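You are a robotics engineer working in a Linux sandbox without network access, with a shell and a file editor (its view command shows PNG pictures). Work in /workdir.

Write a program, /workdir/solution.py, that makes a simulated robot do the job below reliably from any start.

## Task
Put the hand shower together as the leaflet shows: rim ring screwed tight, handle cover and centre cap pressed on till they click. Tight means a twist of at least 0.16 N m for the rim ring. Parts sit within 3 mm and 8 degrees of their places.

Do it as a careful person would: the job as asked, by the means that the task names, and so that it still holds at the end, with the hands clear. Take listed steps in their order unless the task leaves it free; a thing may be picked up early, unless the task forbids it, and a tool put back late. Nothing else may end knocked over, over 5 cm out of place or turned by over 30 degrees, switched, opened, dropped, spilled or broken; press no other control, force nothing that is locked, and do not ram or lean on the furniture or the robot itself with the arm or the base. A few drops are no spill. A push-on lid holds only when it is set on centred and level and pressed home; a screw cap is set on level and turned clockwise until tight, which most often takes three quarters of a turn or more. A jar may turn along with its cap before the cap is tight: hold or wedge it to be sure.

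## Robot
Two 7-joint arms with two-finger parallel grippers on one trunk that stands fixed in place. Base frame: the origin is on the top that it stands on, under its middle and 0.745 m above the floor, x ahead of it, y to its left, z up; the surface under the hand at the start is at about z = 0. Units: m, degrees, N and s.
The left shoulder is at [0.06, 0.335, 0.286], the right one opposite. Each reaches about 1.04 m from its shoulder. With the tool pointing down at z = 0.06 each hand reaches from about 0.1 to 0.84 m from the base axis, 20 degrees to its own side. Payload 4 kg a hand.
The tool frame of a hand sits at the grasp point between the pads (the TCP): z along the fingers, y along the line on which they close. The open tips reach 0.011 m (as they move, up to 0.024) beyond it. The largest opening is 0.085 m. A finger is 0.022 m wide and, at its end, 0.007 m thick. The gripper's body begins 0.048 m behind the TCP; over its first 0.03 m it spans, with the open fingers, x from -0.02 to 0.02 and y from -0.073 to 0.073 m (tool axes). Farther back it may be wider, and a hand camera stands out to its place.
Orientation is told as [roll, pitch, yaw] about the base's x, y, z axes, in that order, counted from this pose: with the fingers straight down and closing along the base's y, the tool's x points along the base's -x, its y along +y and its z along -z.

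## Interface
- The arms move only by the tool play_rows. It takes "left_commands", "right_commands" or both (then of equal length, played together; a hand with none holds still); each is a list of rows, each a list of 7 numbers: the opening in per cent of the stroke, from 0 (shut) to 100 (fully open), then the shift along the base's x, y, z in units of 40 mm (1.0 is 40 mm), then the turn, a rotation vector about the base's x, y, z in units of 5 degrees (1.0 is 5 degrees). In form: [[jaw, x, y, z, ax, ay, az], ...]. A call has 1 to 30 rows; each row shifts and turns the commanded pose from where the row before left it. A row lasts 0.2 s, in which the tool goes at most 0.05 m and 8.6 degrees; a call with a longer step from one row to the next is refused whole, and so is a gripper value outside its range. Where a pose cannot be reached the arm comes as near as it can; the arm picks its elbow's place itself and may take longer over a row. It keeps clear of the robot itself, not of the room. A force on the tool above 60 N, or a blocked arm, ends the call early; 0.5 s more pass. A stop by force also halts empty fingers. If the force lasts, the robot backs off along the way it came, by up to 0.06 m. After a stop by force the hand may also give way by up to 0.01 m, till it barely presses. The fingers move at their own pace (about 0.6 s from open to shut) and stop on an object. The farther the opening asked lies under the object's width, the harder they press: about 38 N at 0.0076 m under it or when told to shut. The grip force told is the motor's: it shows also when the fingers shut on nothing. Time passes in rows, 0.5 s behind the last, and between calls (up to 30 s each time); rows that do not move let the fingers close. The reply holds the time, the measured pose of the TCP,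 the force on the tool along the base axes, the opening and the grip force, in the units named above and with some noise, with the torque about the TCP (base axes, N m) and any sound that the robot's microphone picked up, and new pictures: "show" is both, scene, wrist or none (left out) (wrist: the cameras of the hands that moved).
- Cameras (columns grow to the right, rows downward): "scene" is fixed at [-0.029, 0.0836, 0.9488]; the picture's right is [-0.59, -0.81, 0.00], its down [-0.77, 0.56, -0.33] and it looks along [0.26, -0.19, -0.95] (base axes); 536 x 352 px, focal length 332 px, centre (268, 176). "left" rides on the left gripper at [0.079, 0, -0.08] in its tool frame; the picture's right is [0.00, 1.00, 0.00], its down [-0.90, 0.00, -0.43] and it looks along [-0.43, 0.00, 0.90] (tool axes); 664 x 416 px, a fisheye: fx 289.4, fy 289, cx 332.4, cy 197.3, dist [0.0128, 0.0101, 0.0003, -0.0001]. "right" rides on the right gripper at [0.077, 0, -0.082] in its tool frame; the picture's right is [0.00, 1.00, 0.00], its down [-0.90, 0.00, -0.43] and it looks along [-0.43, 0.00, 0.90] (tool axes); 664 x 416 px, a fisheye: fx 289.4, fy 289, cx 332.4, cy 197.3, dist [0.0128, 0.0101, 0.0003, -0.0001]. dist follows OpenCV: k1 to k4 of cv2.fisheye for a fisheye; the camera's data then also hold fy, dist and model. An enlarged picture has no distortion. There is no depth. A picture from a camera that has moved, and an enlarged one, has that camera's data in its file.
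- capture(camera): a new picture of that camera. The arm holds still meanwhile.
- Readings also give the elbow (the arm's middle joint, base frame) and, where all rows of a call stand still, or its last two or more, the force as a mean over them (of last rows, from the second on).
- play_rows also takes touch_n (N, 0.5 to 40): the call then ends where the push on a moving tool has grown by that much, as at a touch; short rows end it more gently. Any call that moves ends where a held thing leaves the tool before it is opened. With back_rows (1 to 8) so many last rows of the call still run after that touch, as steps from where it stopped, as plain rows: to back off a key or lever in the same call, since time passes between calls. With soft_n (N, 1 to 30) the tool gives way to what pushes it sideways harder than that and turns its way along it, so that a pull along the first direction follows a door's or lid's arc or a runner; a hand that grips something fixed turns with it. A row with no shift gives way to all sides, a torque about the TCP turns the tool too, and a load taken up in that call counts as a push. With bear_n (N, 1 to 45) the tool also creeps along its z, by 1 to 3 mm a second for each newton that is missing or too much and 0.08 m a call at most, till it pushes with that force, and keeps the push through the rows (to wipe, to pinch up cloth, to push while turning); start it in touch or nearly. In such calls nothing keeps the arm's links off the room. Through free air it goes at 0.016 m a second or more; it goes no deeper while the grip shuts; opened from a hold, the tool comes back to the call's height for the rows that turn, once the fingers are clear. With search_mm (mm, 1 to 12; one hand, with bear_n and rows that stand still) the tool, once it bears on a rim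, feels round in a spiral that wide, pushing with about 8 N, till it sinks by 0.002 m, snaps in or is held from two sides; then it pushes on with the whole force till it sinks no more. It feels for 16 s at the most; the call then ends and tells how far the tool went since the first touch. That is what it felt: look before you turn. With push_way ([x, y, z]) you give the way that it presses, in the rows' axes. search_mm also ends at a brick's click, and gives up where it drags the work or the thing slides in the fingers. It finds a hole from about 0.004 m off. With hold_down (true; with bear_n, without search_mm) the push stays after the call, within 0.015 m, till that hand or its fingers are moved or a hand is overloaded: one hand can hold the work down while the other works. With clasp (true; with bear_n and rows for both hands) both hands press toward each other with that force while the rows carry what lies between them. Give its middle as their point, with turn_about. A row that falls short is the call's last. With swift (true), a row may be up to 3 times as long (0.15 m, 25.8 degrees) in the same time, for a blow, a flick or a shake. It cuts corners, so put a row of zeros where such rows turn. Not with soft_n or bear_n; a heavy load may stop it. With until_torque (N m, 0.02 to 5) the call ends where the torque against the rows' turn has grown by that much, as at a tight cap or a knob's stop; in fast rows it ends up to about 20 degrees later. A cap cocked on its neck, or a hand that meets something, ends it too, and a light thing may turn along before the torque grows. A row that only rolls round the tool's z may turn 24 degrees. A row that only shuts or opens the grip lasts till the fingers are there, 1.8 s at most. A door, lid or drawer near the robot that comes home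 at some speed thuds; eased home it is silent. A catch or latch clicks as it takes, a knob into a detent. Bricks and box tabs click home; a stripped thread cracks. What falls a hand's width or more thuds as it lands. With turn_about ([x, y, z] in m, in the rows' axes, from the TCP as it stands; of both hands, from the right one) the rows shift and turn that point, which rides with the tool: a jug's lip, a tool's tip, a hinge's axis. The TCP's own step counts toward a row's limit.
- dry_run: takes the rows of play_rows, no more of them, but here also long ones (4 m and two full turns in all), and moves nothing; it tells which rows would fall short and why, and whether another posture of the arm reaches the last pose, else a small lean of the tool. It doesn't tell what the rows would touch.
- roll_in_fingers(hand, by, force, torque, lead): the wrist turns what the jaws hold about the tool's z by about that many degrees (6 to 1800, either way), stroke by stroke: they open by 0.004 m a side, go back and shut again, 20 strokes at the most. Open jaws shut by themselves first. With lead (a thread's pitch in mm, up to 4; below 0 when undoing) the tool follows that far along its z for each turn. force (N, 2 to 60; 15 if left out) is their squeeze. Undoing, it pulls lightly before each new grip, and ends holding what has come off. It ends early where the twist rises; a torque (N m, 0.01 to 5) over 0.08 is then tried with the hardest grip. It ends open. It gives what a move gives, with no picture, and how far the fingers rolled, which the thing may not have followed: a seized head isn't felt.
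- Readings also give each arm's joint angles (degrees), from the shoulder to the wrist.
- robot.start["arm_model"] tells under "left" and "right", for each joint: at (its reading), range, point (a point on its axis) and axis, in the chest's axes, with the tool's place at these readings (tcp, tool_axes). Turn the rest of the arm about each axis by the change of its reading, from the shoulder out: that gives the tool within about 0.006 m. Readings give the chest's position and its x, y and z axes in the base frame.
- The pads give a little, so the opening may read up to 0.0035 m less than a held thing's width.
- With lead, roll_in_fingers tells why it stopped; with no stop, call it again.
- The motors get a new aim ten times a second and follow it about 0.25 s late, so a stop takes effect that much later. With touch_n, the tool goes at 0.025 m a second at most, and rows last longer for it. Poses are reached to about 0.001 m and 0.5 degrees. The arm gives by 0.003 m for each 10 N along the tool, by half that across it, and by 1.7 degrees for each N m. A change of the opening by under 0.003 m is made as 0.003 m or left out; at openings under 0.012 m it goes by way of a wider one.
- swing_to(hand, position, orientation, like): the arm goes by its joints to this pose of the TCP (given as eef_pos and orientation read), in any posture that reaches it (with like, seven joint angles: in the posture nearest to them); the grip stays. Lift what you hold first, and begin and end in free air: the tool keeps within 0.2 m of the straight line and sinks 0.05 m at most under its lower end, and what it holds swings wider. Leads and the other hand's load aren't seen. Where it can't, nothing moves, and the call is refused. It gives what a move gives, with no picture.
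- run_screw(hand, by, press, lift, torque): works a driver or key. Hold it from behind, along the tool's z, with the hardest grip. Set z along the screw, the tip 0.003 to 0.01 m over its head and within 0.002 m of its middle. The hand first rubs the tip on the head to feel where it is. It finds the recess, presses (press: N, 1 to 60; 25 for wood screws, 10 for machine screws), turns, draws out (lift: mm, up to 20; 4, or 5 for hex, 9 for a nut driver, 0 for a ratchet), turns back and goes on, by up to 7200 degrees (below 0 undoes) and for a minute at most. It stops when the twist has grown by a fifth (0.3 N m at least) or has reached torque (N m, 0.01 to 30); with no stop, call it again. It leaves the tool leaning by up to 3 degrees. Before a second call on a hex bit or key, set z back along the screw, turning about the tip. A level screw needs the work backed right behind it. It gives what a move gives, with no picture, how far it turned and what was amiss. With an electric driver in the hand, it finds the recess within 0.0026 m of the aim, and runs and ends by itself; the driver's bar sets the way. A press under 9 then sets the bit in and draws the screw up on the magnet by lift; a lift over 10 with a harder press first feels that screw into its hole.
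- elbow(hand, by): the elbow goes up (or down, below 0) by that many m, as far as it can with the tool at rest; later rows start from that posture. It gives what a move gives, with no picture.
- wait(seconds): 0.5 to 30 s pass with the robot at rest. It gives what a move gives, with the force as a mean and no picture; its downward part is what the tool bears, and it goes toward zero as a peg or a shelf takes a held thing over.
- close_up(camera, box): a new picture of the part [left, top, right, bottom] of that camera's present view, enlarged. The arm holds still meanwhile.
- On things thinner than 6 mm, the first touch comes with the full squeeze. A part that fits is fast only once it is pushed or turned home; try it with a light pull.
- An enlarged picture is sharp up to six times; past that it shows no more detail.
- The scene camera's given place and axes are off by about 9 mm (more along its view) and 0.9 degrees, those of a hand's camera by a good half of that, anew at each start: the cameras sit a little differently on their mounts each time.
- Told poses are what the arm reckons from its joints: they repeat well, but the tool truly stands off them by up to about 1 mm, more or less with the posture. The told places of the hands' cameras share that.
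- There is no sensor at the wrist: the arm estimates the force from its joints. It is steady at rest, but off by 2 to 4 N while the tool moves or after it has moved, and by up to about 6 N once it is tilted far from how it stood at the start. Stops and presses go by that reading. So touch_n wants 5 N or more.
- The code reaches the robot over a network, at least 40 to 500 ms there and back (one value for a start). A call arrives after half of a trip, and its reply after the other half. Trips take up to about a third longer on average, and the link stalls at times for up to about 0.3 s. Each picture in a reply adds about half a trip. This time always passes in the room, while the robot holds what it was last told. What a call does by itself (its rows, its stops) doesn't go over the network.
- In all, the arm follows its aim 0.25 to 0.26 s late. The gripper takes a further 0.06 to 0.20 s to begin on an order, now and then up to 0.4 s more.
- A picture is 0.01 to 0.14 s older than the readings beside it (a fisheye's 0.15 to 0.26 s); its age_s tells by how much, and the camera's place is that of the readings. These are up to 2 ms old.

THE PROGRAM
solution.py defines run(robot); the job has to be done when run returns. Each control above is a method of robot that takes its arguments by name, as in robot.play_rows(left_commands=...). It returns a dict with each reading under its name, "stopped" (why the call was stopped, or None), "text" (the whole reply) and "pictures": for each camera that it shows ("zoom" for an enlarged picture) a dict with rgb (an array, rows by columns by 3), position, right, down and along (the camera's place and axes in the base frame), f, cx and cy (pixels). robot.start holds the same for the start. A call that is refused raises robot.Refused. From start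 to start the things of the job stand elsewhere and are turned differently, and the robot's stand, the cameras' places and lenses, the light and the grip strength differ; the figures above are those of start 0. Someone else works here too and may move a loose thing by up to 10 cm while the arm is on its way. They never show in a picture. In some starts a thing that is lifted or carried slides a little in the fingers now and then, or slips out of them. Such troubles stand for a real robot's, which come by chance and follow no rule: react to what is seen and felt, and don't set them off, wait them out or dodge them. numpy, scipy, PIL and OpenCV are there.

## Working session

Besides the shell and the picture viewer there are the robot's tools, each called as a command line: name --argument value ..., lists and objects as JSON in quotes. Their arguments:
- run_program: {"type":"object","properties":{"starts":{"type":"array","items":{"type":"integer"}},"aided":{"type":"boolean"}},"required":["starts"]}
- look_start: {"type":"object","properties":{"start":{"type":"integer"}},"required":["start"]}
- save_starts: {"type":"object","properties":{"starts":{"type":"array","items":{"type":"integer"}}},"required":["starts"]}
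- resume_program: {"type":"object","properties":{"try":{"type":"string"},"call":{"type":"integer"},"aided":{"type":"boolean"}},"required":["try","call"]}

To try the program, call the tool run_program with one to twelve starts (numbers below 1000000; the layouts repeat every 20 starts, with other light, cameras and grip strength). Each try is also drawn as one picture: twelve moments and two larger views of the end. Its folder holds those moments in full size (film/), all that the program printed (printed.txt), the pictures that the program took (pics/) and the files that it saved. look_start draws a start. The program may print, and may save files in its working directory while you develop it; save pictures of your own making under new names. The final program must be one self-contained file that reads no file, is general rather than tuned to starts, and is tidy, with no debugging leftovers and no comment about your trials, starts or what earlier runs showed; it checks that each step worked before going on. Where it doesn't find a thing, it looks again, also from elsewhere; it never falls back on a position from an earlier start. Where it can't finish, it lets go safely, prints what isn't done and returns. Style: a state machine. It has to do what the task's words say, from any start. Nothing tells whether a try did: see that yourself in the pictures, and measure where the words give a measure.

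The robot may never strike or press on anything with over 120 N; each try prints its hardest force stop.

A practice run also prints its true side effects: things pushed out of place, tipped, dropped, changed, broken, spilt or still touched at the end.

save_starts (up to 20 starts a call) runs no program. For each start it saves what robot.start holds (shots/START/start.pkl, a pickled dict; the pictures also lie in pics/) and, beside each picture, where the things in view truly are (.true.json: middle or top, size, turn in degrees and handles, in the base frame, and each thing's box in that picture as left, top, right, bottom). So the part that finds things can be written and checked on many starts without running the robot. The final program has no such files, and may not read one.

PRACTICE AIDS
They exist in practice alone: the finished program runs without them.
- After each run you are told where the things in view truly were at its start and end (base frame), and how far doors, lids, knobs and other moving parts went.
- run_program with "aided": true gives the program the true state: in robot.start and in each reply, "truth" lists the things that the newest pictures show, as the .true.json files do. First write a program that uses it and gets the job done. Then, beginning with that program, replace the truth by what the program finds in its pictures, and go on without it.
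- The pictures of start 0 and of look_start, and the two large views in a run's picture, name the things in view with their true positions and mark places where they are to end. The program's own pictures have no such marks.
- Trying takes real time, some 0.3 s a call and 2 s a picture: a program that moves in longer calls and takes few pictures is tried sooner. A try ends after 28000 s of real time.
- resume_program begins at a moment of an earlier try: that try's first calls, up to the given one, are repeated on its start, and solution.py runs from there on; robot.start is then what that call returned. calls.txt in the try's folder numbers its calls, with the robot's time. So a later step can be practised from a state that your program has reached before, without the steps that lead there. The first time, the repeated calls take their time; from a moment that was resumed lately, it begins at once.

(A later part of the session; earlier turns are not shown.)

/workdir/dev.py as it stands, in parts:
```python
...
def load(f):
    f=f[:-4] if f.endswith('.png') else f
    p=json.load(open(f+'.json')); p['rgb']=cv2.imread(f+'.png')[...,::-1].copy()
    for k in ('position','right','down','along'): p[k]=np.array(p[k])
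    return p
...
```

View /workdir/v/a.png

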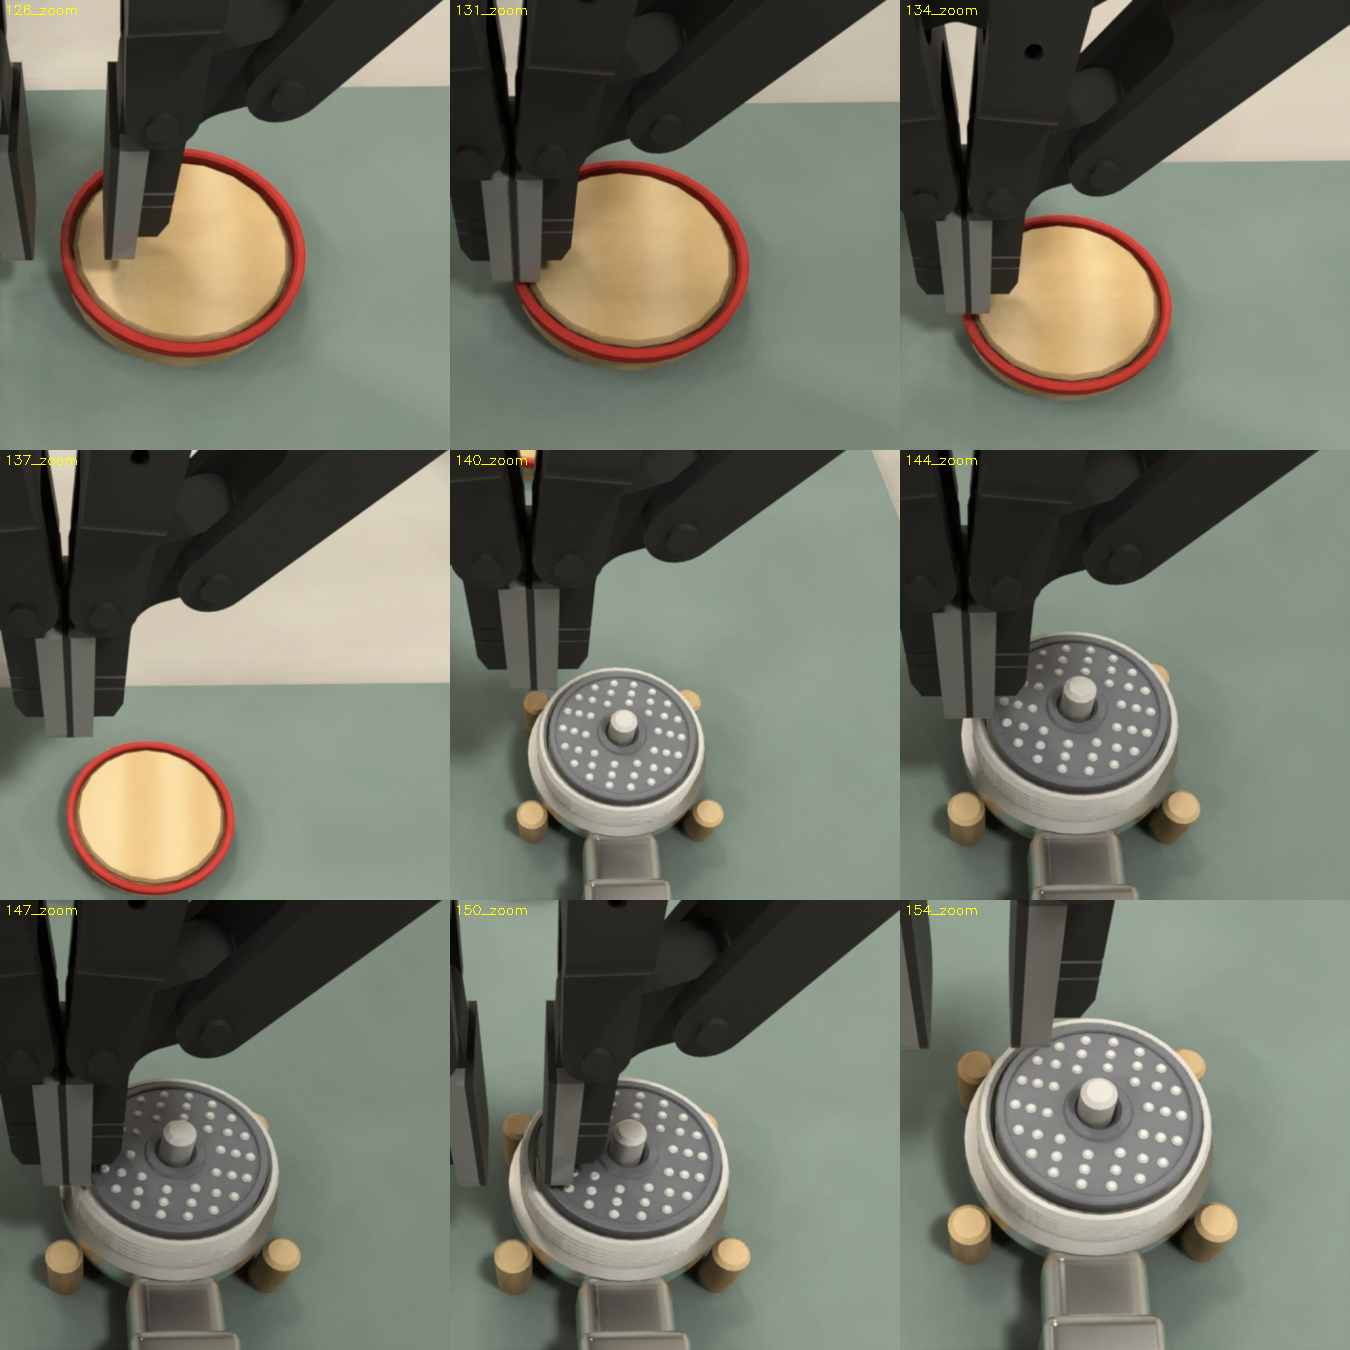

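```bash
cd /workdir; ls; cat lib0.py; cat dev.py; cat mont.py; ls runs
```

```text
dev.py
lib0.py
m1.py
mont.py
pics
runs
shots
solution.py
start0
tab.py
v
x1.npy
import numpy as np, cv2
from scipy.spatial.transform import Rotation as Rot
R0=np.diag([-1.,1.,-1.])
class Arm:
    def __init__(s,robot,side):
        s.r=robot; s.side=side; s.last=robot.start; s.sync(); s.jaw=100
    def sync(s):
        s.p=np.array(s.last[s.side+'_eef_pos']); s.R=Rot.from_euler('xyz',s.last[s.side+'_orientation'],degrees=True)
    def go(s,p=None,R=None,jaw=None,step=0.04,astep=8,hold=0,**kw):
        p=s.p if p is None else np.array(p,float); R=s.R if R is None else R
        if jaw is not None: s.jaw=jaw
        d=p-s.p; rv=(R*s.R.inv()).as_rotvec(degrees=True)
        n=max(1,int(np.ceil(max(np.linalg.norm(d)/step,np.linalg.norm(rv)/astep))))
        rows=[[s.jaw,*(d/n/0.04),*(rv/n/5)]]*n+[[s.jaw,0,0,0,0,0,0]]*hold
        rows=[[float(x) for x in r] for r in rows]
        for i in range(0,len(rows),30):
            s.last=s.r.play_rows(**{s.side+'_commands':rows[i:i+30]},**kw)
            bad=s.last['stopped'] or 'out of reach' in s.last['text']
            if bad: break
        if bad:
            if not s.last['stopped']: print('SHORT',short(s.last,s.side),s.last[s.side+'_joint angles'])
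            s.sync()
        else: s.p=p; s.R=R
        return s.last
def yaw(a): return Rot.from_euler('z',a,degrees=True)
def project(pic,P):
    P=np.atleast_2d(np.asarray(P,float))-np.asarray(pic['position'])
    x=P@np.asarray(pic['right']); y=P@np.asarray(pic['down']); z=P@np.asarray(pic['along'])
    if pic.get('model')=='fisheye':
        r=np.hypot(x,y)+1e-12; t=np.arctan2(r,z); k=pic['dist']
        td=t*(1+k[0]*t**2+k[1]*t**4+k[2]*t**6+k[3]*t**8)
        return np.c_[pic['cx']+pic['f']*td*x/r, pic['cy']+pic['fy']*td*y/r]
    return np.c_[pic['cx']+pic['f']*x/z, pic['cy']+pic['f']*y/z]
def zoom_at(robot,side,pic,P,rad):
    c=project(pic,P)[0]; d=np.linalg.norm(np.asarray(P)-pic['position']); h=max(pic['f']*rad/d,8)
    box=[int(max(0,c[0]-h)),int(max(0,c[1]-h)),int(min(664,c[0]+h)),int(min(416,c[1]+h))]
    return robot.close_up(camera=side,box=box)
def truth(r): return {t['name']:t for t in r['truth']}
def tip(g): return .0108+np.sqrt(.0571**2-(.0376-(.085-g)/2)**2)-.043
def pct(g): return float(np.clip(g/.0853*100,0,100))
def short(r,s='right'):
    extra=[l for l in r['text'].split('\n') if not l.startswith(('left_','chest','right_','clock','right joints','left joints'))]
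    return f"t={r['clock']} p={r[s+'_eef_pos']} o={r[s+'_orientation']} F={r[s+'_contact_force']} T={r[s+'_wrist_torque']} gap={r[s+'_finger_gap']} ff={r[s+'_finger_force']} {[e[:110] for e in extra]}"
def tshow(r,*names):
    T=truth(r)
    for n in names:
        for k,t in T.items():
            if n in k: print('   ',k,t['centre'],t['size'],t['yaw'],t['tilt'],t['foot_top_z'])

class X:
    def __init__(s,robot):
        s.robot=robot; s.L=Arm(robot,'left'); s.R=Arm(robot,'right'); s.A=s.R
        s.T=truth(robot.start)
        s.u=np.array([.7071,-.7071]); s.v=np.array([.7071,.7071]); s.B=np.array([.3677,-.1414]); s.cup=s.B-.035*s.u-.02*s.v; s.ch=s.cup+.097*s.u
    def say(s,r): print(short(r,s.A.side)); return r
    def look(s,P,rad=.045,*n):
        r=s.robot.capture(camera=s.A.side); zoom_at(s.robot,s.A.side,r['pictures'][s.A.side],P,rad); tshow(r,*n); s.T.update(truth(r)); return r
    def pick(s,n,ya,w,ztip,close=0):
        A=s.A; P=s.T[n]['centre']; print('==',n)
        A.go([P[0],P[1],.10],yaw(ya),jaw=pct(w+.016))
        s.say(A.go([P[0],P[1],ztip+tip(w)],step=.01,hold=1))
        s.say(A.go(jaw=pct(close),hold=3))
        A.go([P[0],P[1],.10],step=.015); s.look(A.p-[0,0,.02],.045,n)
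    def place(s,n,xy,ya,w,ztip,touch=8):
        A=s.A
        A.go([*xy,.11],yaw(ya)); s.look([*xy,.07],.055,n)
        A.go([*xy,ztip+tip(w)+.018],step=.01)
        s.say(A.go([*xy,ztip+tip(w)],step=.002,touch_n=touch)); s.look([*xy,.045],.045,n)
    def release(s,n,w):
        A=s.A
        s.say(A.go(jaw=pct(w+.012),hold=3))
        A.go([*A.p[:2],.11],step=.015); s.look([*A.p[:2],.04],.045,n)
def wrap(a): return (a+180)%360-180
def posture(side,p,ya):
    sg=1 if side=='left' else -1
    d=np.array(p[:2])-[.06,.335*sg]; az=np.degrees(np.arctan2(d[1],d[0])); r=np.hypot(*d); h=p[2]+.3095-.286
    D=np.hypot(r,h); a,b=.4208,.3143
    j4=np.degrees(np.arccos(np.clip((D*D-a*a-b*b)/(2*a*b),-1,1))); j2=np.degrees(np.arctan2(r,h)-np.arccos(np.clip((D*D+a*a-b*b)/(2*a*D),-1,1)))
    return [float(q) for q in (-sg*az,j2,0,j4,0,180-j2-j4,-sg*wrap(ya-az-180))]
def swing(A,p,ya):
    A.last=A.r.swing_to(hand=A.side,position=list(map(float,p)),orientation=[0,0,float(wrap(ya))],like=posture(A.side,p,ya)); A.p=np.array(p,float); A.R=yaw(ya)
    print('swing',short(A.last,A.side),A.last[A.side+'_joint angles'],np.round(posture(A.side,p,ya)))
import json,cv2,numpy as np
from scipy.optimize import least_squares
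from scipy.spatial.transform import Rotation as Rot
from scipy.ndimage import map_coordinates, gaussian_filter
from lib0 import project
from mont import mont
def load(f):
    f=f[:-4] if f.endswith('.png') else f
    p=json.load(open(f+'.json')); p['rgb']=cv2.imread(f+'.png')[...,::-1].copy()
    for k in ('position','right','down','along'): p[k]=np.array(p[k])
    return p
def circ(c,r,z,a0=0,a1=360,n=90):
    a=np.radians(np.linspace(a0,a1,n)); return np.c_[c[0]+r*np.cos(a),c[1]+r*np.sin(a),np.full(n,z)]
def moved(p,x):
    q=dict(p); M=np.array([p['right'],p['down'],p['along']]).T
    q['position']=p['position']+M@x[:3]; M=M@Rot.from_rotvec(x[3:6]).as_matrix()
    q['right'],q['down'],q['along']=M.T; return q
def ray(p,uv):
    uv=np.atleast_2d(uv); d=(uv[:,:1]-p['cx'])/p['f']*p['right']+(uv[:,1:]-p['cy'])/p['f']*p['down']+p['along']; return d
def draw(p,curves,col=(0,0,255)):
    im=p['rgb'][...,::-1].copy()
    for c in curves:
        for q in project(p,c): cv2.circle(im,(int(q[0]*16),int(q[1]*16)),12,col,-1,cv2.LINE_AA,4)
    return im
import sys,cv2,numpy as np
def mont(files,out,cols=3,size=520,flip=True):
    ims=[]
    for f in files:
        i=cv2.imread(f) if isinstance(f,str) else f
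        if flip: i=i[::-1,::-1]
        s=size/max(i.shape[:2]); i=cv2.resize(i,None,fx=s,fy=s,interpolation=cv2.INTER_AREA if s<1 else cv2.INTER_CUBIC)
        i=np.ascontiguousarray(i)
        if isinstance(f,str): cv2.putText(i,f.split('/')[-1][:-4],(4,14),0,0.45,(0,255,255),1)
        ims.append(i)
    h=max(i.shape[0] for i in ims); w=max(i.shape[1] for i in ims)
    ims=[cv2.copyMakeBorder(i,0,h-i.shape[0],0,w-i.shape[1],0) for i in ims]
    while len(ims)%cols: ims.append(np.zeros_like(ims[0]))
    cv2.imwrite(out,np.vstack([np.hstack(ims[r:r+cols]) for r in range(0,len(ims),cols)]))
if __name__=='__main__':
    mont(sys.argv[4:],'/workdir/v/'+sys.argv[1]+'.png',int(sys.argv[2]),int(sys.argv[3]))
002_start1
003_start16
004_start1
005_start1
006_start1
007_start1
008_start1
009_start1
010_start1
011_start1
012_start1
013_start2
013_start3
013_start4
013_start5
014_start1
```

```bash
cd /workdir; wc -l solution.py lib0.py; tail -n +$(($(wc -l < lib0.py)+1)) solution.py; cat runs/014_start1/printed.txt | tail -40; cat tab.py
```

```text
   97 solution.py
   82 lib0.py
  179 total
def run(robot):
    x=X(robot); x.T.update(truth(robot.capture(camera='scene'))); x.A=A=x.L
    n='rim seal'; P=np.array(x.T[n]['centre']); ya=135
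    ey=np.array([-np.sin(np.radians(ya)),np.cos(np.radians(ya))]); G=P[:2]+ey*.0271
    A.go([*G,.055],yaw(ya),jaw=pct(.016),step=.01,hold=3); x.look(P,.045,n)
    x.say(A.go([*G,.042],step=.001,touch_n=5)); print('stand top',A.p[2]-tip(.016))
    x.say(A.go(jaw=0,hold=4)); x.look(P,.045,n)
    x.say(A.go([*G,.06],step=.003)); x.look(P+[0,0,.015],.045,n)
    x.say(A.go([*G,.11],step=.01)); x.look(P+[0,0,.065],.045,n)
    C=x.cup+ey*.0271
    x.say(A.go([*C,.11],step=.02)); x.look([*x.cup,.07],.05,n)
    x.say(A.go([*C,.08],step=.01)); x.look([*x.cup,.05],.045,n)
    x.say(A.go([*C,.066],step=.001,touch_n=5)); print('tip',A.p[2]-tip(.0045)); x.look([*x.cup,.045],.045,n)
    x.say(A.go(jaw=pct(.014),hold=3)); x.look([*x.cup,.045],.045,n)
    x.say(A.go([*C,.11],step=.01)); x.look([*x.cup,.04],.045,n)
    rim seal [0.177, -0.014, 0.022] [0.059, 0.059, 0.004] -45.0 0 [0.02, 0.024]
t=132.3 p=[0.1577, -0.0333, 0.0467] o=[0.0, -0.3, 134.8] F=[-0.3, 0.6, -0.5] T=[-0.02, 0.05, 0.0] gap=0.016 ff=0.3 ['stopped in row 12 (left hand): the force on the tool changed by as much as was asked; the commanded pose now l']
stand top 0.021884212712617916
t=134.2 p=[0.1577, -0.034, 0.0476] o=[0.0, -0.2, 134.8] F=[0.4, 0.9, 2.5] T=[-0.05, 0.13, 0.05] gap=0.0 ff=33.7 []
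    rim seal [0.177, -0.015, 0.022] [0.059, 0.059, 0.004] -47.0 0 [0.02, 0.024]
t=135.5 p=[0.1583, -0.0335, 0.053] o=[0.0, -0.3, 134.8] F=[1.3, 0.5, 0.2] T=[0.12, 0.25, -0.35] gap=0.0 ff=34.2 ['stopped in row 3 (left hand): the held thing left the tool; the commanded pose is now the measured one']
    rim seal [0.177, -0.015, 0.022] [0.059, 0.059, 0.004] -47.0 0 [0.02, 0.024]
t=137.8 p=[0.158, -0.0329, 0.1103] o=[0.0, -0.2, 134.9] F=[1.3, 1.3, -0.6] T=[-0.15, 0.12, -0.18] gap=0.0 ff=34.1 []
    rim seal [0.177, -0.015, 0.022] [0.059, 0.059, 0.004] -47.0 0 [0.02, 0.024]
t=140.8 p=[0.3106, -0.1501, 0.11] o=[0.0, -0.4, 134.9] F=[1.1, -0.2, -0.3] T=[-0.19, 0.26, -0.13] gap=0.0 ff=34.3 []
    rim seal [0.177, -0.015, 0.022] [0.059, 0.059, 0.004] -47.0 0 [0.02, 0.024]
t=142.5 p=[0.3095, -0.1498, 0.0792] o=[0.0, -0.3, 134.8] F=[0.6, 0.8, -0.5] T=[-0.14, 0.11, 0.04] gap=0.0 ff=34.3 []
    rim seal [0.177, -0.015, 0.022] [0.059, 0.059, 0.004] -47.0 0 [0.02, 0.024]
t=146.3 p=[0.3095, -0.15, 0.0692] o=[0.0, -0.3, 134.8] F=[0.5, 1.0, 1.5] T=[-0.16, 0.09, -0.03] gap=0.0 ff=33.9 ['stopped in row 13 (left hand): the force on the tool changed by as much as was asked; the commanded pose now l']
tip 0.0443615261424361
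    rim seal [0.177, -0.015, 0.022] [0.059, 0.059, 0.004] -47.0 0 [0.02, 0.024]
t=148.3 p=[0.3095, -0.1503, 0.0698] o=[0.0, -0.3, 134.8] F=[0.0, -0.8, 1.3] T=[-0.17, 0.12, -0.12] gap=0.014 ff=0.0 []
    rim seal [0.177, -0.015, 0.022] [0.059, 0.059, 0.004] -47.0 0 [0.02, 0.024]
t=150.4 p=[0.3098, -0.1495, 0.1108] o=[0.0, -0.3, 134.9] F=[1.0, 0.5, 0.2] T=[0.1, 0.12, -0.24] gap=0.014 ff=0.1 []
    rim seal [0.177, -0.015, 0.022] [0.059, 0.059, 0.004] -47.0 0 [0.02, 0.024]
import json,pickle,numpy as np
rows={}
for i in range(20):
    T={}
    for c in ('scene','left','right'):
        for t in json.load(open(f'shots/{i}/pics/000_{c}.true.json'))['things']: T[t['name']]=t
    b=T['hand shower board']; a=np.radians(b['yaw']); R=np.array([[np.cos(a),np.sin(a)],[-np.sin(a),np.cos(a)]])
    for n,t in T.items():
        if 'yaw' not in t: continue
        p=R@(np.array(t['centre'][:2])-b['centre'][:2])
        rows.setdefault(n,[]).append(f"{i:2d} uv=({p[0]*1000:5.0f},{p[1]*1000:5.0f}) z={t['centre'][2]*1000:3.0f} yaw={(t['yaw']-b['yaw']+180)%360-180:5.0f} tilt={t['tilt']:3d} ft={t['foot_top_z']} xy={t['centre'][:2]}")
for n,r in rows.items():
    print(n); print('\n'.join(r if n not in('shower body','hand shower board','rim seal','folded pyjama top') else r[:3]))
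```

View /workdir/start0/pics/000_scene.png

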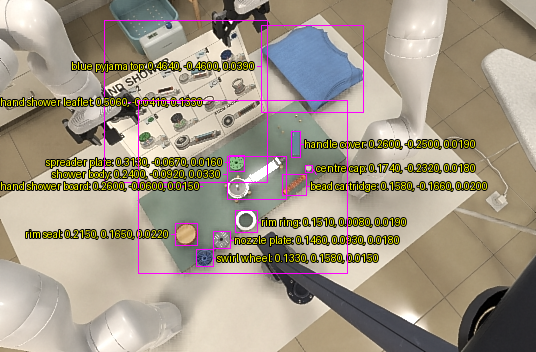

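```bash
cd /workdir; ls v runs/014_start1/pics runs/011_start1/pics; python3 -c "
import json
t=json.load(open('shots/1/pics/000_scene.true.json'))
for x in t['things']: print(x)
print([k for k in t])
"
```

```text
runs/011_start1/pics:
123_scene.json
123_scene.png
132_left.json
132_left.png
133_zoom.json
133_zoom.png
140_left.json
140_left.png
141_zoom.json
141_zoom.png
148_left.json
148_left.png
149_zoom.json
149_zoom.png
156_left.json
156_left.png
157_zoom.json
157_zoom.png

runs/014_start1/pics:
123_scene.json
123_scene.png
125_left.json
125_left.png
126_zoom.json
126_zoom.png
130_left.json
130_left.png
131_zoom.json
131_zoom.png
133_left.json
133_left.png
134_zoom.json
134_zoom.png
136_left.json
136_left.png
137_zoom.json
137_zoom.png
139_left.json
139_left.png
140_zoom.json
140_zoom.png
143_left.json
143_left.png
144_zoom.json
144_zoom.png
146_left.json
146_left.png
147_zoom.json
147_zoom.png
149_left.json
149_left.png
150_zoom.json
150_zoom.png
153_left.json
153_left.png
154_zoom.json
154_zoom.png

v:
a.png
all0.png
all1.png
b.png
{'name': 'bead cartridge', 'centre': [0.524, -0.223, 0.02], 'size': [0.079, 0.017, 0.017], 'yaw': -129.0, 'tilt': 11, 'foot_top_z': [0.01, 0.03], 'box': [346, 210, 374, 247]}
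{'name': 'swirl wheel', 'centre': [0.21, 0.067, 0.016], 'size': [0.045, 0.045, 0.008], 'yaw': 165.0, 'tilt': 0, 'foot_top_z': [0.012, 0.02], 'box': [189, 103, 210, 123]}
{'name': 'spreader plate', 'centre': [0.289, -0.238, 0.016], 'size': [0.045, 0.045, 0.008], 'yaw': 139.0, 'tilt': 0, 'foot_top_z': [0.012, 0.02], 'box': [230, 233, 254, 257]}
{'name': 'nozzle plate', 'centre': [0.323, 0.013, 0.018], 'size': [0.045, 0.045, 0.012], 'yaw': -60.0, 'tilt': 0, 'foot_top_z': [0.012, 0.024], 'box': [241, 120, 263, 141]}
{'name': 'rim seal', 'centre': [0.177, -0.014, 0.022], 'size': [0.059, 0.059, 0.004], 'yaw': -45.0, 'tilt': 0, 'foot_top_z': [0.02, 0.024], 'box': [170, 133, 198, 159]}
{'name': 'handle cover', 'centre': [0.552, -0.299, 0.019], 'size': [0.081, 0.026, 0.014], 'yaw': -141.0, 'tilt': 0, 'foot_top_z': [0.012, 0.026], 'box': [361, 246, 399, 286]}
{'name': 'rim ring', 'centre': [0.374, -0.303, 0.019], 'size': [0.059, 0.059, 0.013], 'yaw': 79.0, 'tilt': 0, 'foot_top_z': [0.012, 0.025], 'box': [272, 259, 304, 291]}
{'name': 'centre cap', 'centre': [0.491, -0.166, 0.018], 'size': [0.018, 0.018, 0.012], 'yaw': 2.0, 'tilt': 0, 'foot_top_z': [0.012, 0.024], 'box': [335, 198, 345, 208]}
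{'name': 'hand shower leaflet', 'centre': [0.53, 0.044, 0.133], 'size': [0.42, 0.193, 0.265], 'yaw': -47.0, 'tilt': 0, 'foot_top_z': [0.0, 0.265], 'box': [246, 0, 486, 205]}
{'name': 'shower body', 'centre': [0.376, -0.178, 0.033], 'size': [0.193, 0.059, 0.042], 'yaw': -45.0, 'tilt': 0, 'foot_top_z': [0.012, 0.054], 'box': [244, 176, 325, 247]}
{'name': 'hand shower board', 'centre': [0.368, -0.142, 0.015], 'size': [0.58, 0.25, 0.029], 'yaw': -45.0, 'tilt': 0, 'foot_top_z': [0.0, 0.029], 'box': [137, 81, 431, 343]}
['time_s', 'things']
```

```bash
cd /workdir; python3 mont.py a 3 560 runs/014_start1/pics/{126,131,134}_zoom.png runs/011_start1/pics/{133,141,149}_zoom.png
```

```text
(no output)
```

View /workdir/v/a.png

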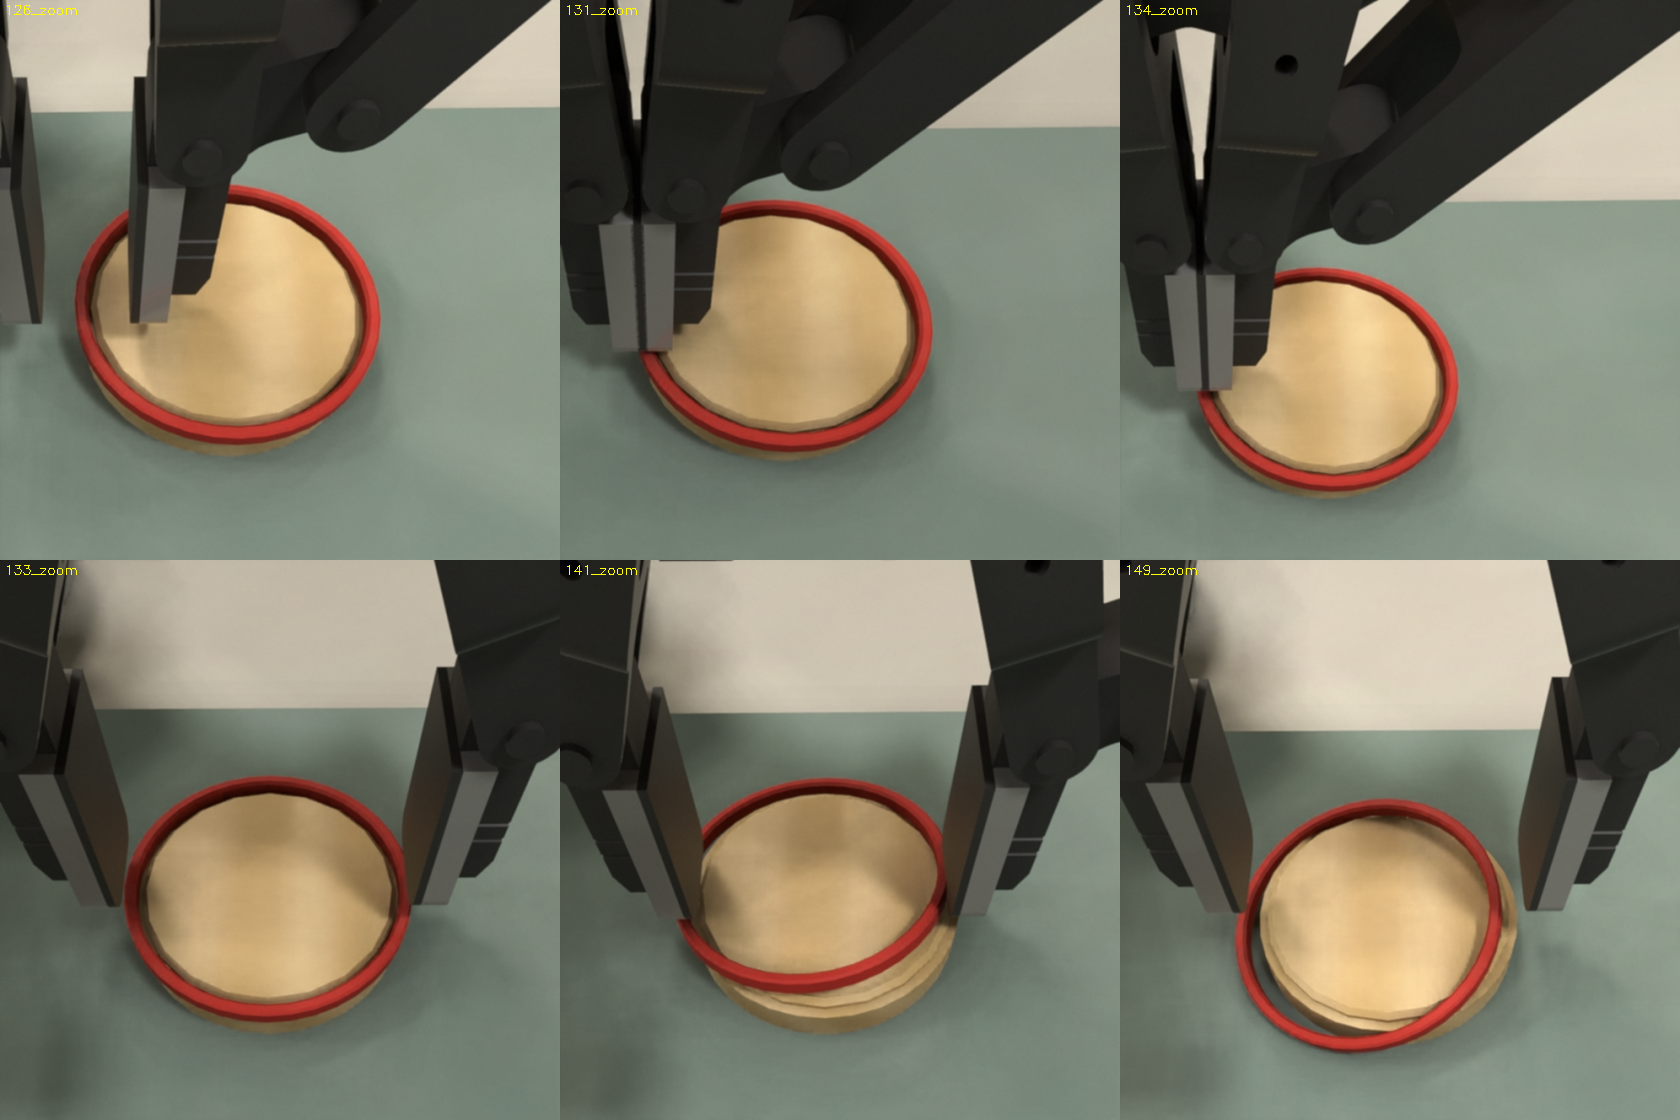

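```bash
cd /workdir; for r in 009 010 011 012; do echo == $r; tail -32 runs/${r}_start1/printed.txt | cut -c1-260; done
```

```text
== 009
== spreader plate
t=95.6 p=[0.2892, -0.2378, 0.0381] o=[-0.1, 0.1, 135.1] F=[1.6, 0.0, -0.5] T=[0.08, 0.23, -0.14] gap=0.0607 ff=0.1 []
t=97.3 p=[0.2892, -0.2379, 0.0384] o=[-0.1, 0.1, 135.1] F=[1.6, -0.1, -0.2] T=[0.1, 0.26, -0.15] gap=0.0455 ff=43.3 []
    spreader plate [0.289, -0.239, 0.079] [0.045, 0.045, 0.008] 139.0 0 [0.075, 0.083]
[62.9, 52.2, -11.0, 63.9, 9.8, 64.6, -29.1]
    spreader plate [0.329, -0.132, 0.088] [0.045, 0.045, 0.008] 139.0 0 [0.084, 0.092]
t=104.3 p=[0.329, -0.1308, 0.0783] o=[-0.1, 0.1, 135.1] F=[1.0, -0.6, 0.0] T=[0.12, 0.12, 0.1] gap=0.0452 ff=43.2 ['stopped in row 7 (left hand): the force on the tool changed by as much as was asked; the commanded pose now li']
    spreader plate [0.329, -0.131, 0.056] [0.045, 0.045, 0.008] 138.0 5 [0.05, 0.062]
t=106.3 p=[0.329, -0.1309, 0.0788] o=[-0.1, 0.1, 135.1] F=[1.0, -0.5, 0.1] T=[0.12, 0.13, 0.1] gap=0.0573 ff=0.1 []
    spreader plate [0.328, -0.131, 0.03] [0.045, 0.045, 0.008] 134.0 0 [0.026, 0.034]
[52.8, 42.0, -11.9, 83.9, 9.8, 55.0, -22.4]
== nozzle plate
t=111.6 p=[0.3228, 0.0127, 0.0406] o=[-0.1, 0.0, 135.1] F=[0.8, 0.3, -0.2] T=[0.01, 0.28, -0.02] gap=0.0612 ff=0.1 []
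t=113.5 p=[0.3231, 0.0131, 0.0409] o=[0.0, -0.2, 134.8] F=[-0.6, 1.0, 3.0] T=[-0.17, -0.14, -0.04] gap=0.0465 ff=44.2 []
    nozzle plate [0.322, 0.013, 0.078] [0.045, 0.045, 0.012] -61.0 0 [0.072, 0.084]
[40.9, 30.9, -12.9, 109.6, 9.9, 40.9, -14.4]
    nozzle plate [0.328, -0.131, 0.087] [0.045, 0.045, 0.012] -61.0 0 [0.081, 0.094]
t=120.8 p=[0.3294, -0.1303, 0.0671] o=[0.0, -0.2, 134.8] F=[0.5, 0.5, 0.6] T=[0.01, -0.07, 0.03] gap=0.0465 ff=43.6 []
    nozzle plate [0.329, -0.13, 0.044] [0.045, 0.045, 0.012] -61.0 0 [0.038, 0.05]
t=122.9 p=[0.3295, -0.1305, 0.0674] o=[0.1, -0.2, 134.8] F=[0.3, 0.4, 0.6] T=[0.03, -0.09, 0.03] gap=0.0568 ff=0.0 []
    nozzle plate [0.329, -0.131, 0.04] [0.045, 0.045, 0.012] -61.0 0 [0.034, 0.046]
[52.6, 42.1, -11.9, 83.8, 9.6, 55.2, -21.8]
t=128.6 p=[0.1771, -0.0132, 0.0392] o=[0.1, -0.2, 134.8] F=[1.1, -0.3, 0.2] T=[0.11, 0.33, 0.05] gap=0.072 ff=0.0 []
    rim seal [0.177, -0.014, 0.022] [0.059, 0.059, 0.004] -45.0 0 [0.02, 0.024]
t=130.6 p=[0.1772, -0.0133, 0.0395] o=[0.1, -0.2, 134.8] F=[1.0, -0.4, 0.1] T=[0.11, 0.32, 0.06] gap=0.066 ff=0.0 []
    rim seal [0.177, -0.014, 0.022] [0.059, 0.059, 0.004] -45.0 0 [0.02, 0.024]
t=132.7 p=[0.1772, -0.0134, 0.0394] o=[0.1, -0.2, 134.8] F=[1.0, -0.3, 0.1] T=[0.12, 0.32, 0.05] gap=0.062 ff=0.0 []
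    rim seal [0.177, -0.014, 0.022] [0.059, 0.059, 0.004] -45.0 0 [0.02, 0.024]
t=134.7 p=[0.1772, -0.0134, 0.0394] o=[0.1, -0.2, 134.8] F=[1.1, -0.1, 0.2] T=[0.09, 0.34, 0.05] gap=0.0587 ff=2.5 []
    rim seal [0.177, -0.014, 0.022] [0.059, 0.059, 0.004] -45.0 0 [0.02, 0.024]
t=137.2 p=[0.1769, -0.0139, 0.0701] o=[0.1, -0.1, 134.8] F=[0.8, 0.5, -1.4] T=[0.0, 0.26, -0.12] gap=0.058 ff=0.0 []
    rim seal [0.177, -0.014, 0.022] [0.059, 0.059, 0.004] -45.0 0 [0.02, 0.024]
== 010
t=132.0 p=[0.1774, -0.0144, 0.038] o=[0.1, -0.2, 135.3] F=[0.7, 0.7, 0.9] T=[-0.09, 0.2, -0.03] gap=0.0587 ff=6.7 []
    rim seal [0.176, -0.014, 0.022] [0.059, 0.059, 0.004] -45.0 0 [0.02, 0.024]
t=133.5 p=[0.177, -0.0149, 0.0472] o=[0.1, -0.1, 135.3] F=[1.3, 0.5, -1.4] T=[0.08, 0.32, -0.04] gap=0.0573 ff=0.1 ['stopped in row 3 (left hand): the held thing left the tool; the commanded pose is now the measured one']
    rim seal [0.177, -0.014, 0.022] [0.059, 0.059, 0.004] -45.0 0 [0.02, 0.024]
t=140.1 p=[0.1773, -0.0141, 0.0383] o=[0.0, -0.2, 134.9] F=[0.6, 0.4, 0.2] T=[0.03, 0.1, -0.12] gap=0.0587 ff=10.2 []
    rim seal [0.176, -0.014, 0.022] [0.059, 0.059, 0.004] -45.0 0 [0.02, 0.024]
t=141.5 p=[0.1773, -0.0144, 0.0479] o=[0.1, -0.1, 134.8] F=[1.3, -0.3, -0.2] T=[0.19, 0.11, -0.17] gap=0.056 ff=0.1 ['stopped in row 3 (left hand): the held thing left the tool; the commanded pose is now the measured one']
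    rim seal [0.176, -0.014, 0.022] [0.059, 0.059, 0.004] -46.0 0 [0.02, 0.024]
t=148.3 p=[0.1763, -0.0141, 0.0387] o=[0.0, 0.2, 135.0] F=[1.0, 0.6, -0.4] T=[-0.23, 0.26, -0.02] gap=0.0587 ff=16.9 []
    rim seal [0.176, -0.014, 0.022] [0.059, 0.059, 0.004] -45.0 0 [0.02, 0.024]
t=149.6 p=[0.1767, -0.0145, 0.0456] o=[0.0, 0.3, 135.1] F=[0.8, 1.2, -1.8] T=[-0.09, 0.27, -0.26] gap=0.0545 ff=0.0 ['stopped in row 3 (left hand): the held thing left the tool; the commanded pose is now the measured one']
    rim seal [0.176, -0.014, 0.023] [0.059, 0.059, 0.004] -45.0 2 [0.02, 0.026]
t=156.6 p=[0.1766, -0.0133, 0.0386] o=[0.0, -0.1, 135.1] F=[1.3, 0.0, 0.2] T=[-0.09, 0.16, -0.23] gap=0.0587 ff=26.2 []
    rim seal [0.177, -0.014, 0.022] [0.059, 0.059, 0.004] -45.0 0 [0.02, 0.024]
t=158.3 p=[0.1772, -0.0137, 0.0477] o=[-0.2, 0.0, 135.2] F=[0.4, 2.0, 2.0] T=[0.09, -0.11, -0.07] gap=0.0525 ff=0.9 ['stopped in row 3 (left hand): the held thing left the tool; the commanded pose is now the measured one']
    rim seal [0.195, -0.017, 0.046] [0.059, 0.059, 0.004] -53.0 54 [0.011, 0.081]
t=165.5 p=[0.1778, -0.0154, 0.0429] o=[-0.5, 0.3, 135.0] F=[1.1, 1.5, 2.0] T=[-0.03, 0.05, -0.21] gap=0.0505 ff=1.7 ['stopped in row 4 (left hand): the held thing left the tool; the commanded pose is now the measured one']
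    rim seal [0.197, -0.035, 0.021] [0.059, 0.059, 0.004] -68.0 13 [0.01, 0.032]
t=167.4 p=[0.1766, -0.0133, 0.0539] o=[-0.4, 0.2, 135.1] F=[0.4, 0.1, 0.0] T=[0.04, -0.02, -0.1] gap=0.0495 ff=0.0 []
    rim seal [0.197, -0.034, 0.021] [0.059, 0.059, 0.004] -68.0 13 [0.01, 0.031]
== 011
t=131.1 p=[0.1774, -0.0144, 0.046] o=[0.0, -0.2, 134.8] F=[0.2, 0.5, 1.5] T=[-0.12, 0.2, 0.01] gap=0.0295 ff=0.2 ['stopped in row 9 (left hand): the force on the tool changed by as much as was asked; the commanded pose now li']
stand top 0.022000355873012856
t=136.6 p=[0.1772, -0.0133, 0.0396] o=[0.1, -0.1, 135.4] F=[-0.7, 0.7, -0.2] T=[-0.01, -0.04, 0.11] gap=0.0587 ff=12.0 []
t=137.7 p=[0.1768, -0.0139, 0.0488] o=[0.1, -0.1, 135.4] F=[0.7, 1.3, -1.7] T=[-0.04, 0.09, -0.12] gap=0.0555 ff=0.0 ['stopped in row 3 (left hand): the held thing left the tool; the commanded pose is now the measured one']
    rim seal [0.177, -0.014, 0.022] [0.059, 0.059, 0.004] -45.0 0 [0.02, 0.024]
t=144.2 p=[0.1774, -0.0142, 0.0397] o=[-0.1, -0.1, 134.9] F=[1.3, -0.1, 0.7] T=[-0.06, 0.21, 0.04] gap=0.0587 ff=35.6 []
t=145.3 p=[0.1772, -0.0141, 0.048] o=[-0.1, 0.0, 134.9] F=[0.7, 0.0, 0.2] T=[0.08, 0.19, 0.03] gap=0.05 ff=0.2 ['stopped in row 3 (left hand): the held thing left the tool; the commanded pose is now the measured one']
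    rim seal [0.172, -0.014, 0.022] [0.059, 0.059, 0.004] -44.0 10 [0.013, 0.032]
t=151.7 p=[0.1772, -0.0142, 0.0412] o=[-0.1, 0.2, 135.0] F=[1.1, 0.3, 0.2] T=[0.09, 0.1, -0.05] gap=0.0548 ff=0.0 []
t=153.1 p=[0.1769, -0.0139, 0.0547] o=[0.0, 0.3, 135.0] F=[0.7, 1.0, -0.6] T=[-0.09, 0.15, -0.31] gap=0.0548 ff=0.1 []
    rim seal [0.175, -0.019, 0.021] [0.059, 0.059, 0.004] -56.0 14 [0.009, 0.033]
t=159.5 p=[0.1782, -0.0156, 0.0465] o=[0.0, 0.1, 134.9] F=[1.4, 2.2, 13.7] T=[0.02, 0.2, -0.06] gap=0.0045 ff=40.2 []
t=160.9 p=[0.1767, -0.0141, 0.0543] o=[0.1, 0.0, 135.0] F=[0.3, -0.3, -0.8] T=[-0.07, 0.18, 0.01] gap=0.0045 ff=40.2 []
    rim seal [0.157, -0.035, 0.032] [0.059, 0.059, 0.004] -59.0 6 [0.026, 0.038]
== 012
t=132.0 p=[0.1773, -0.0139, 0.0333] o=[0.1, -0.2, 135.3] F=[0.7, 0.7, 1.0] T=[-0.06, 0.19, -0.04] gap=0.0587 ff=16.9 []
0.0346 [2.9, 1.3, -0.9] 0.058 23.0 None
0.0359 [3.3, 3.0, 0.8] 0.0585 19.4 None
    rim seal [0.177, -0.014, 0.023] [0.059, 0.059, 0.004] -45.0 1 [0.02, 0.025]
0.0399 [1.3, 2.4, 0.6] 0.0553 1.1 stopped in row 2 (left hand): the held thing left the tool; the commanded pose is now the measured one
0.0413 [1.0, 0.5, -0.3] 0.0548 0.1 None
    rim seal [0.16, 0.003, 0.021] [0.059, 0.059, 0.004] -97.0 14 [0.009, 0.033]
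0.0423 [1.4, -0.1, 0.1] 0.0548 0.0 None
0.0444 [1.7, 0.1, -0.7] 0.0548 0.1 None
0.0453 [1.2, 0.4, -0.8] 0.0548 0.1 None
    rim seal [0.16, 0.003, 0.021] [0.059, 0.059, 0.004] -97.0 14 [0.009, 0.033]
t=150.9 p=[0.1772, -0.0142, 0.0368] o=[0.1, -0.2, 135.1] F=[1.2, 1.4, -0.4] T=[-0.26, 0.55, -0.19] gap=0.0573 ff=18.0 []
0.0368 [0.6, -0.2, -6.4] 0.0573 17.6 None
0.0372 [1.1, 0.5, -8.8] 0.0573 17.6 None
    rim seal [0.161, 0.003, 0.021] [0.059, 0.059, 0.004] -97.0 14 [0.009, 0.033]
0.0391 [0.3, 0.0, -8.3] 0.0573 18.5 None
0.0406 [0.6, 0.9, -9.4] 0.0573 17.5 None
    rim seal [0.161, 0.002, 0.025] [0.059, 0.059, 0.004] -96.0 13 [0.013, 0.036]
0.042 [1.0, 0.7, -8.6] 0.0573 17.9 None
0.0436 [1.1, 0.2, -8.5] 0.0573 17.4 None
0.0477 [0.7, 0.6, -0.5] 0.0527 0.1 stopped in row 2 (left hand): the held thing left the tool; the commanded pose is now the measured one
    rim seal [0.16, -0.001, 0.021] [0.059, 0.059, 0.004] -97.0 14 [0.009, 0.033]
```

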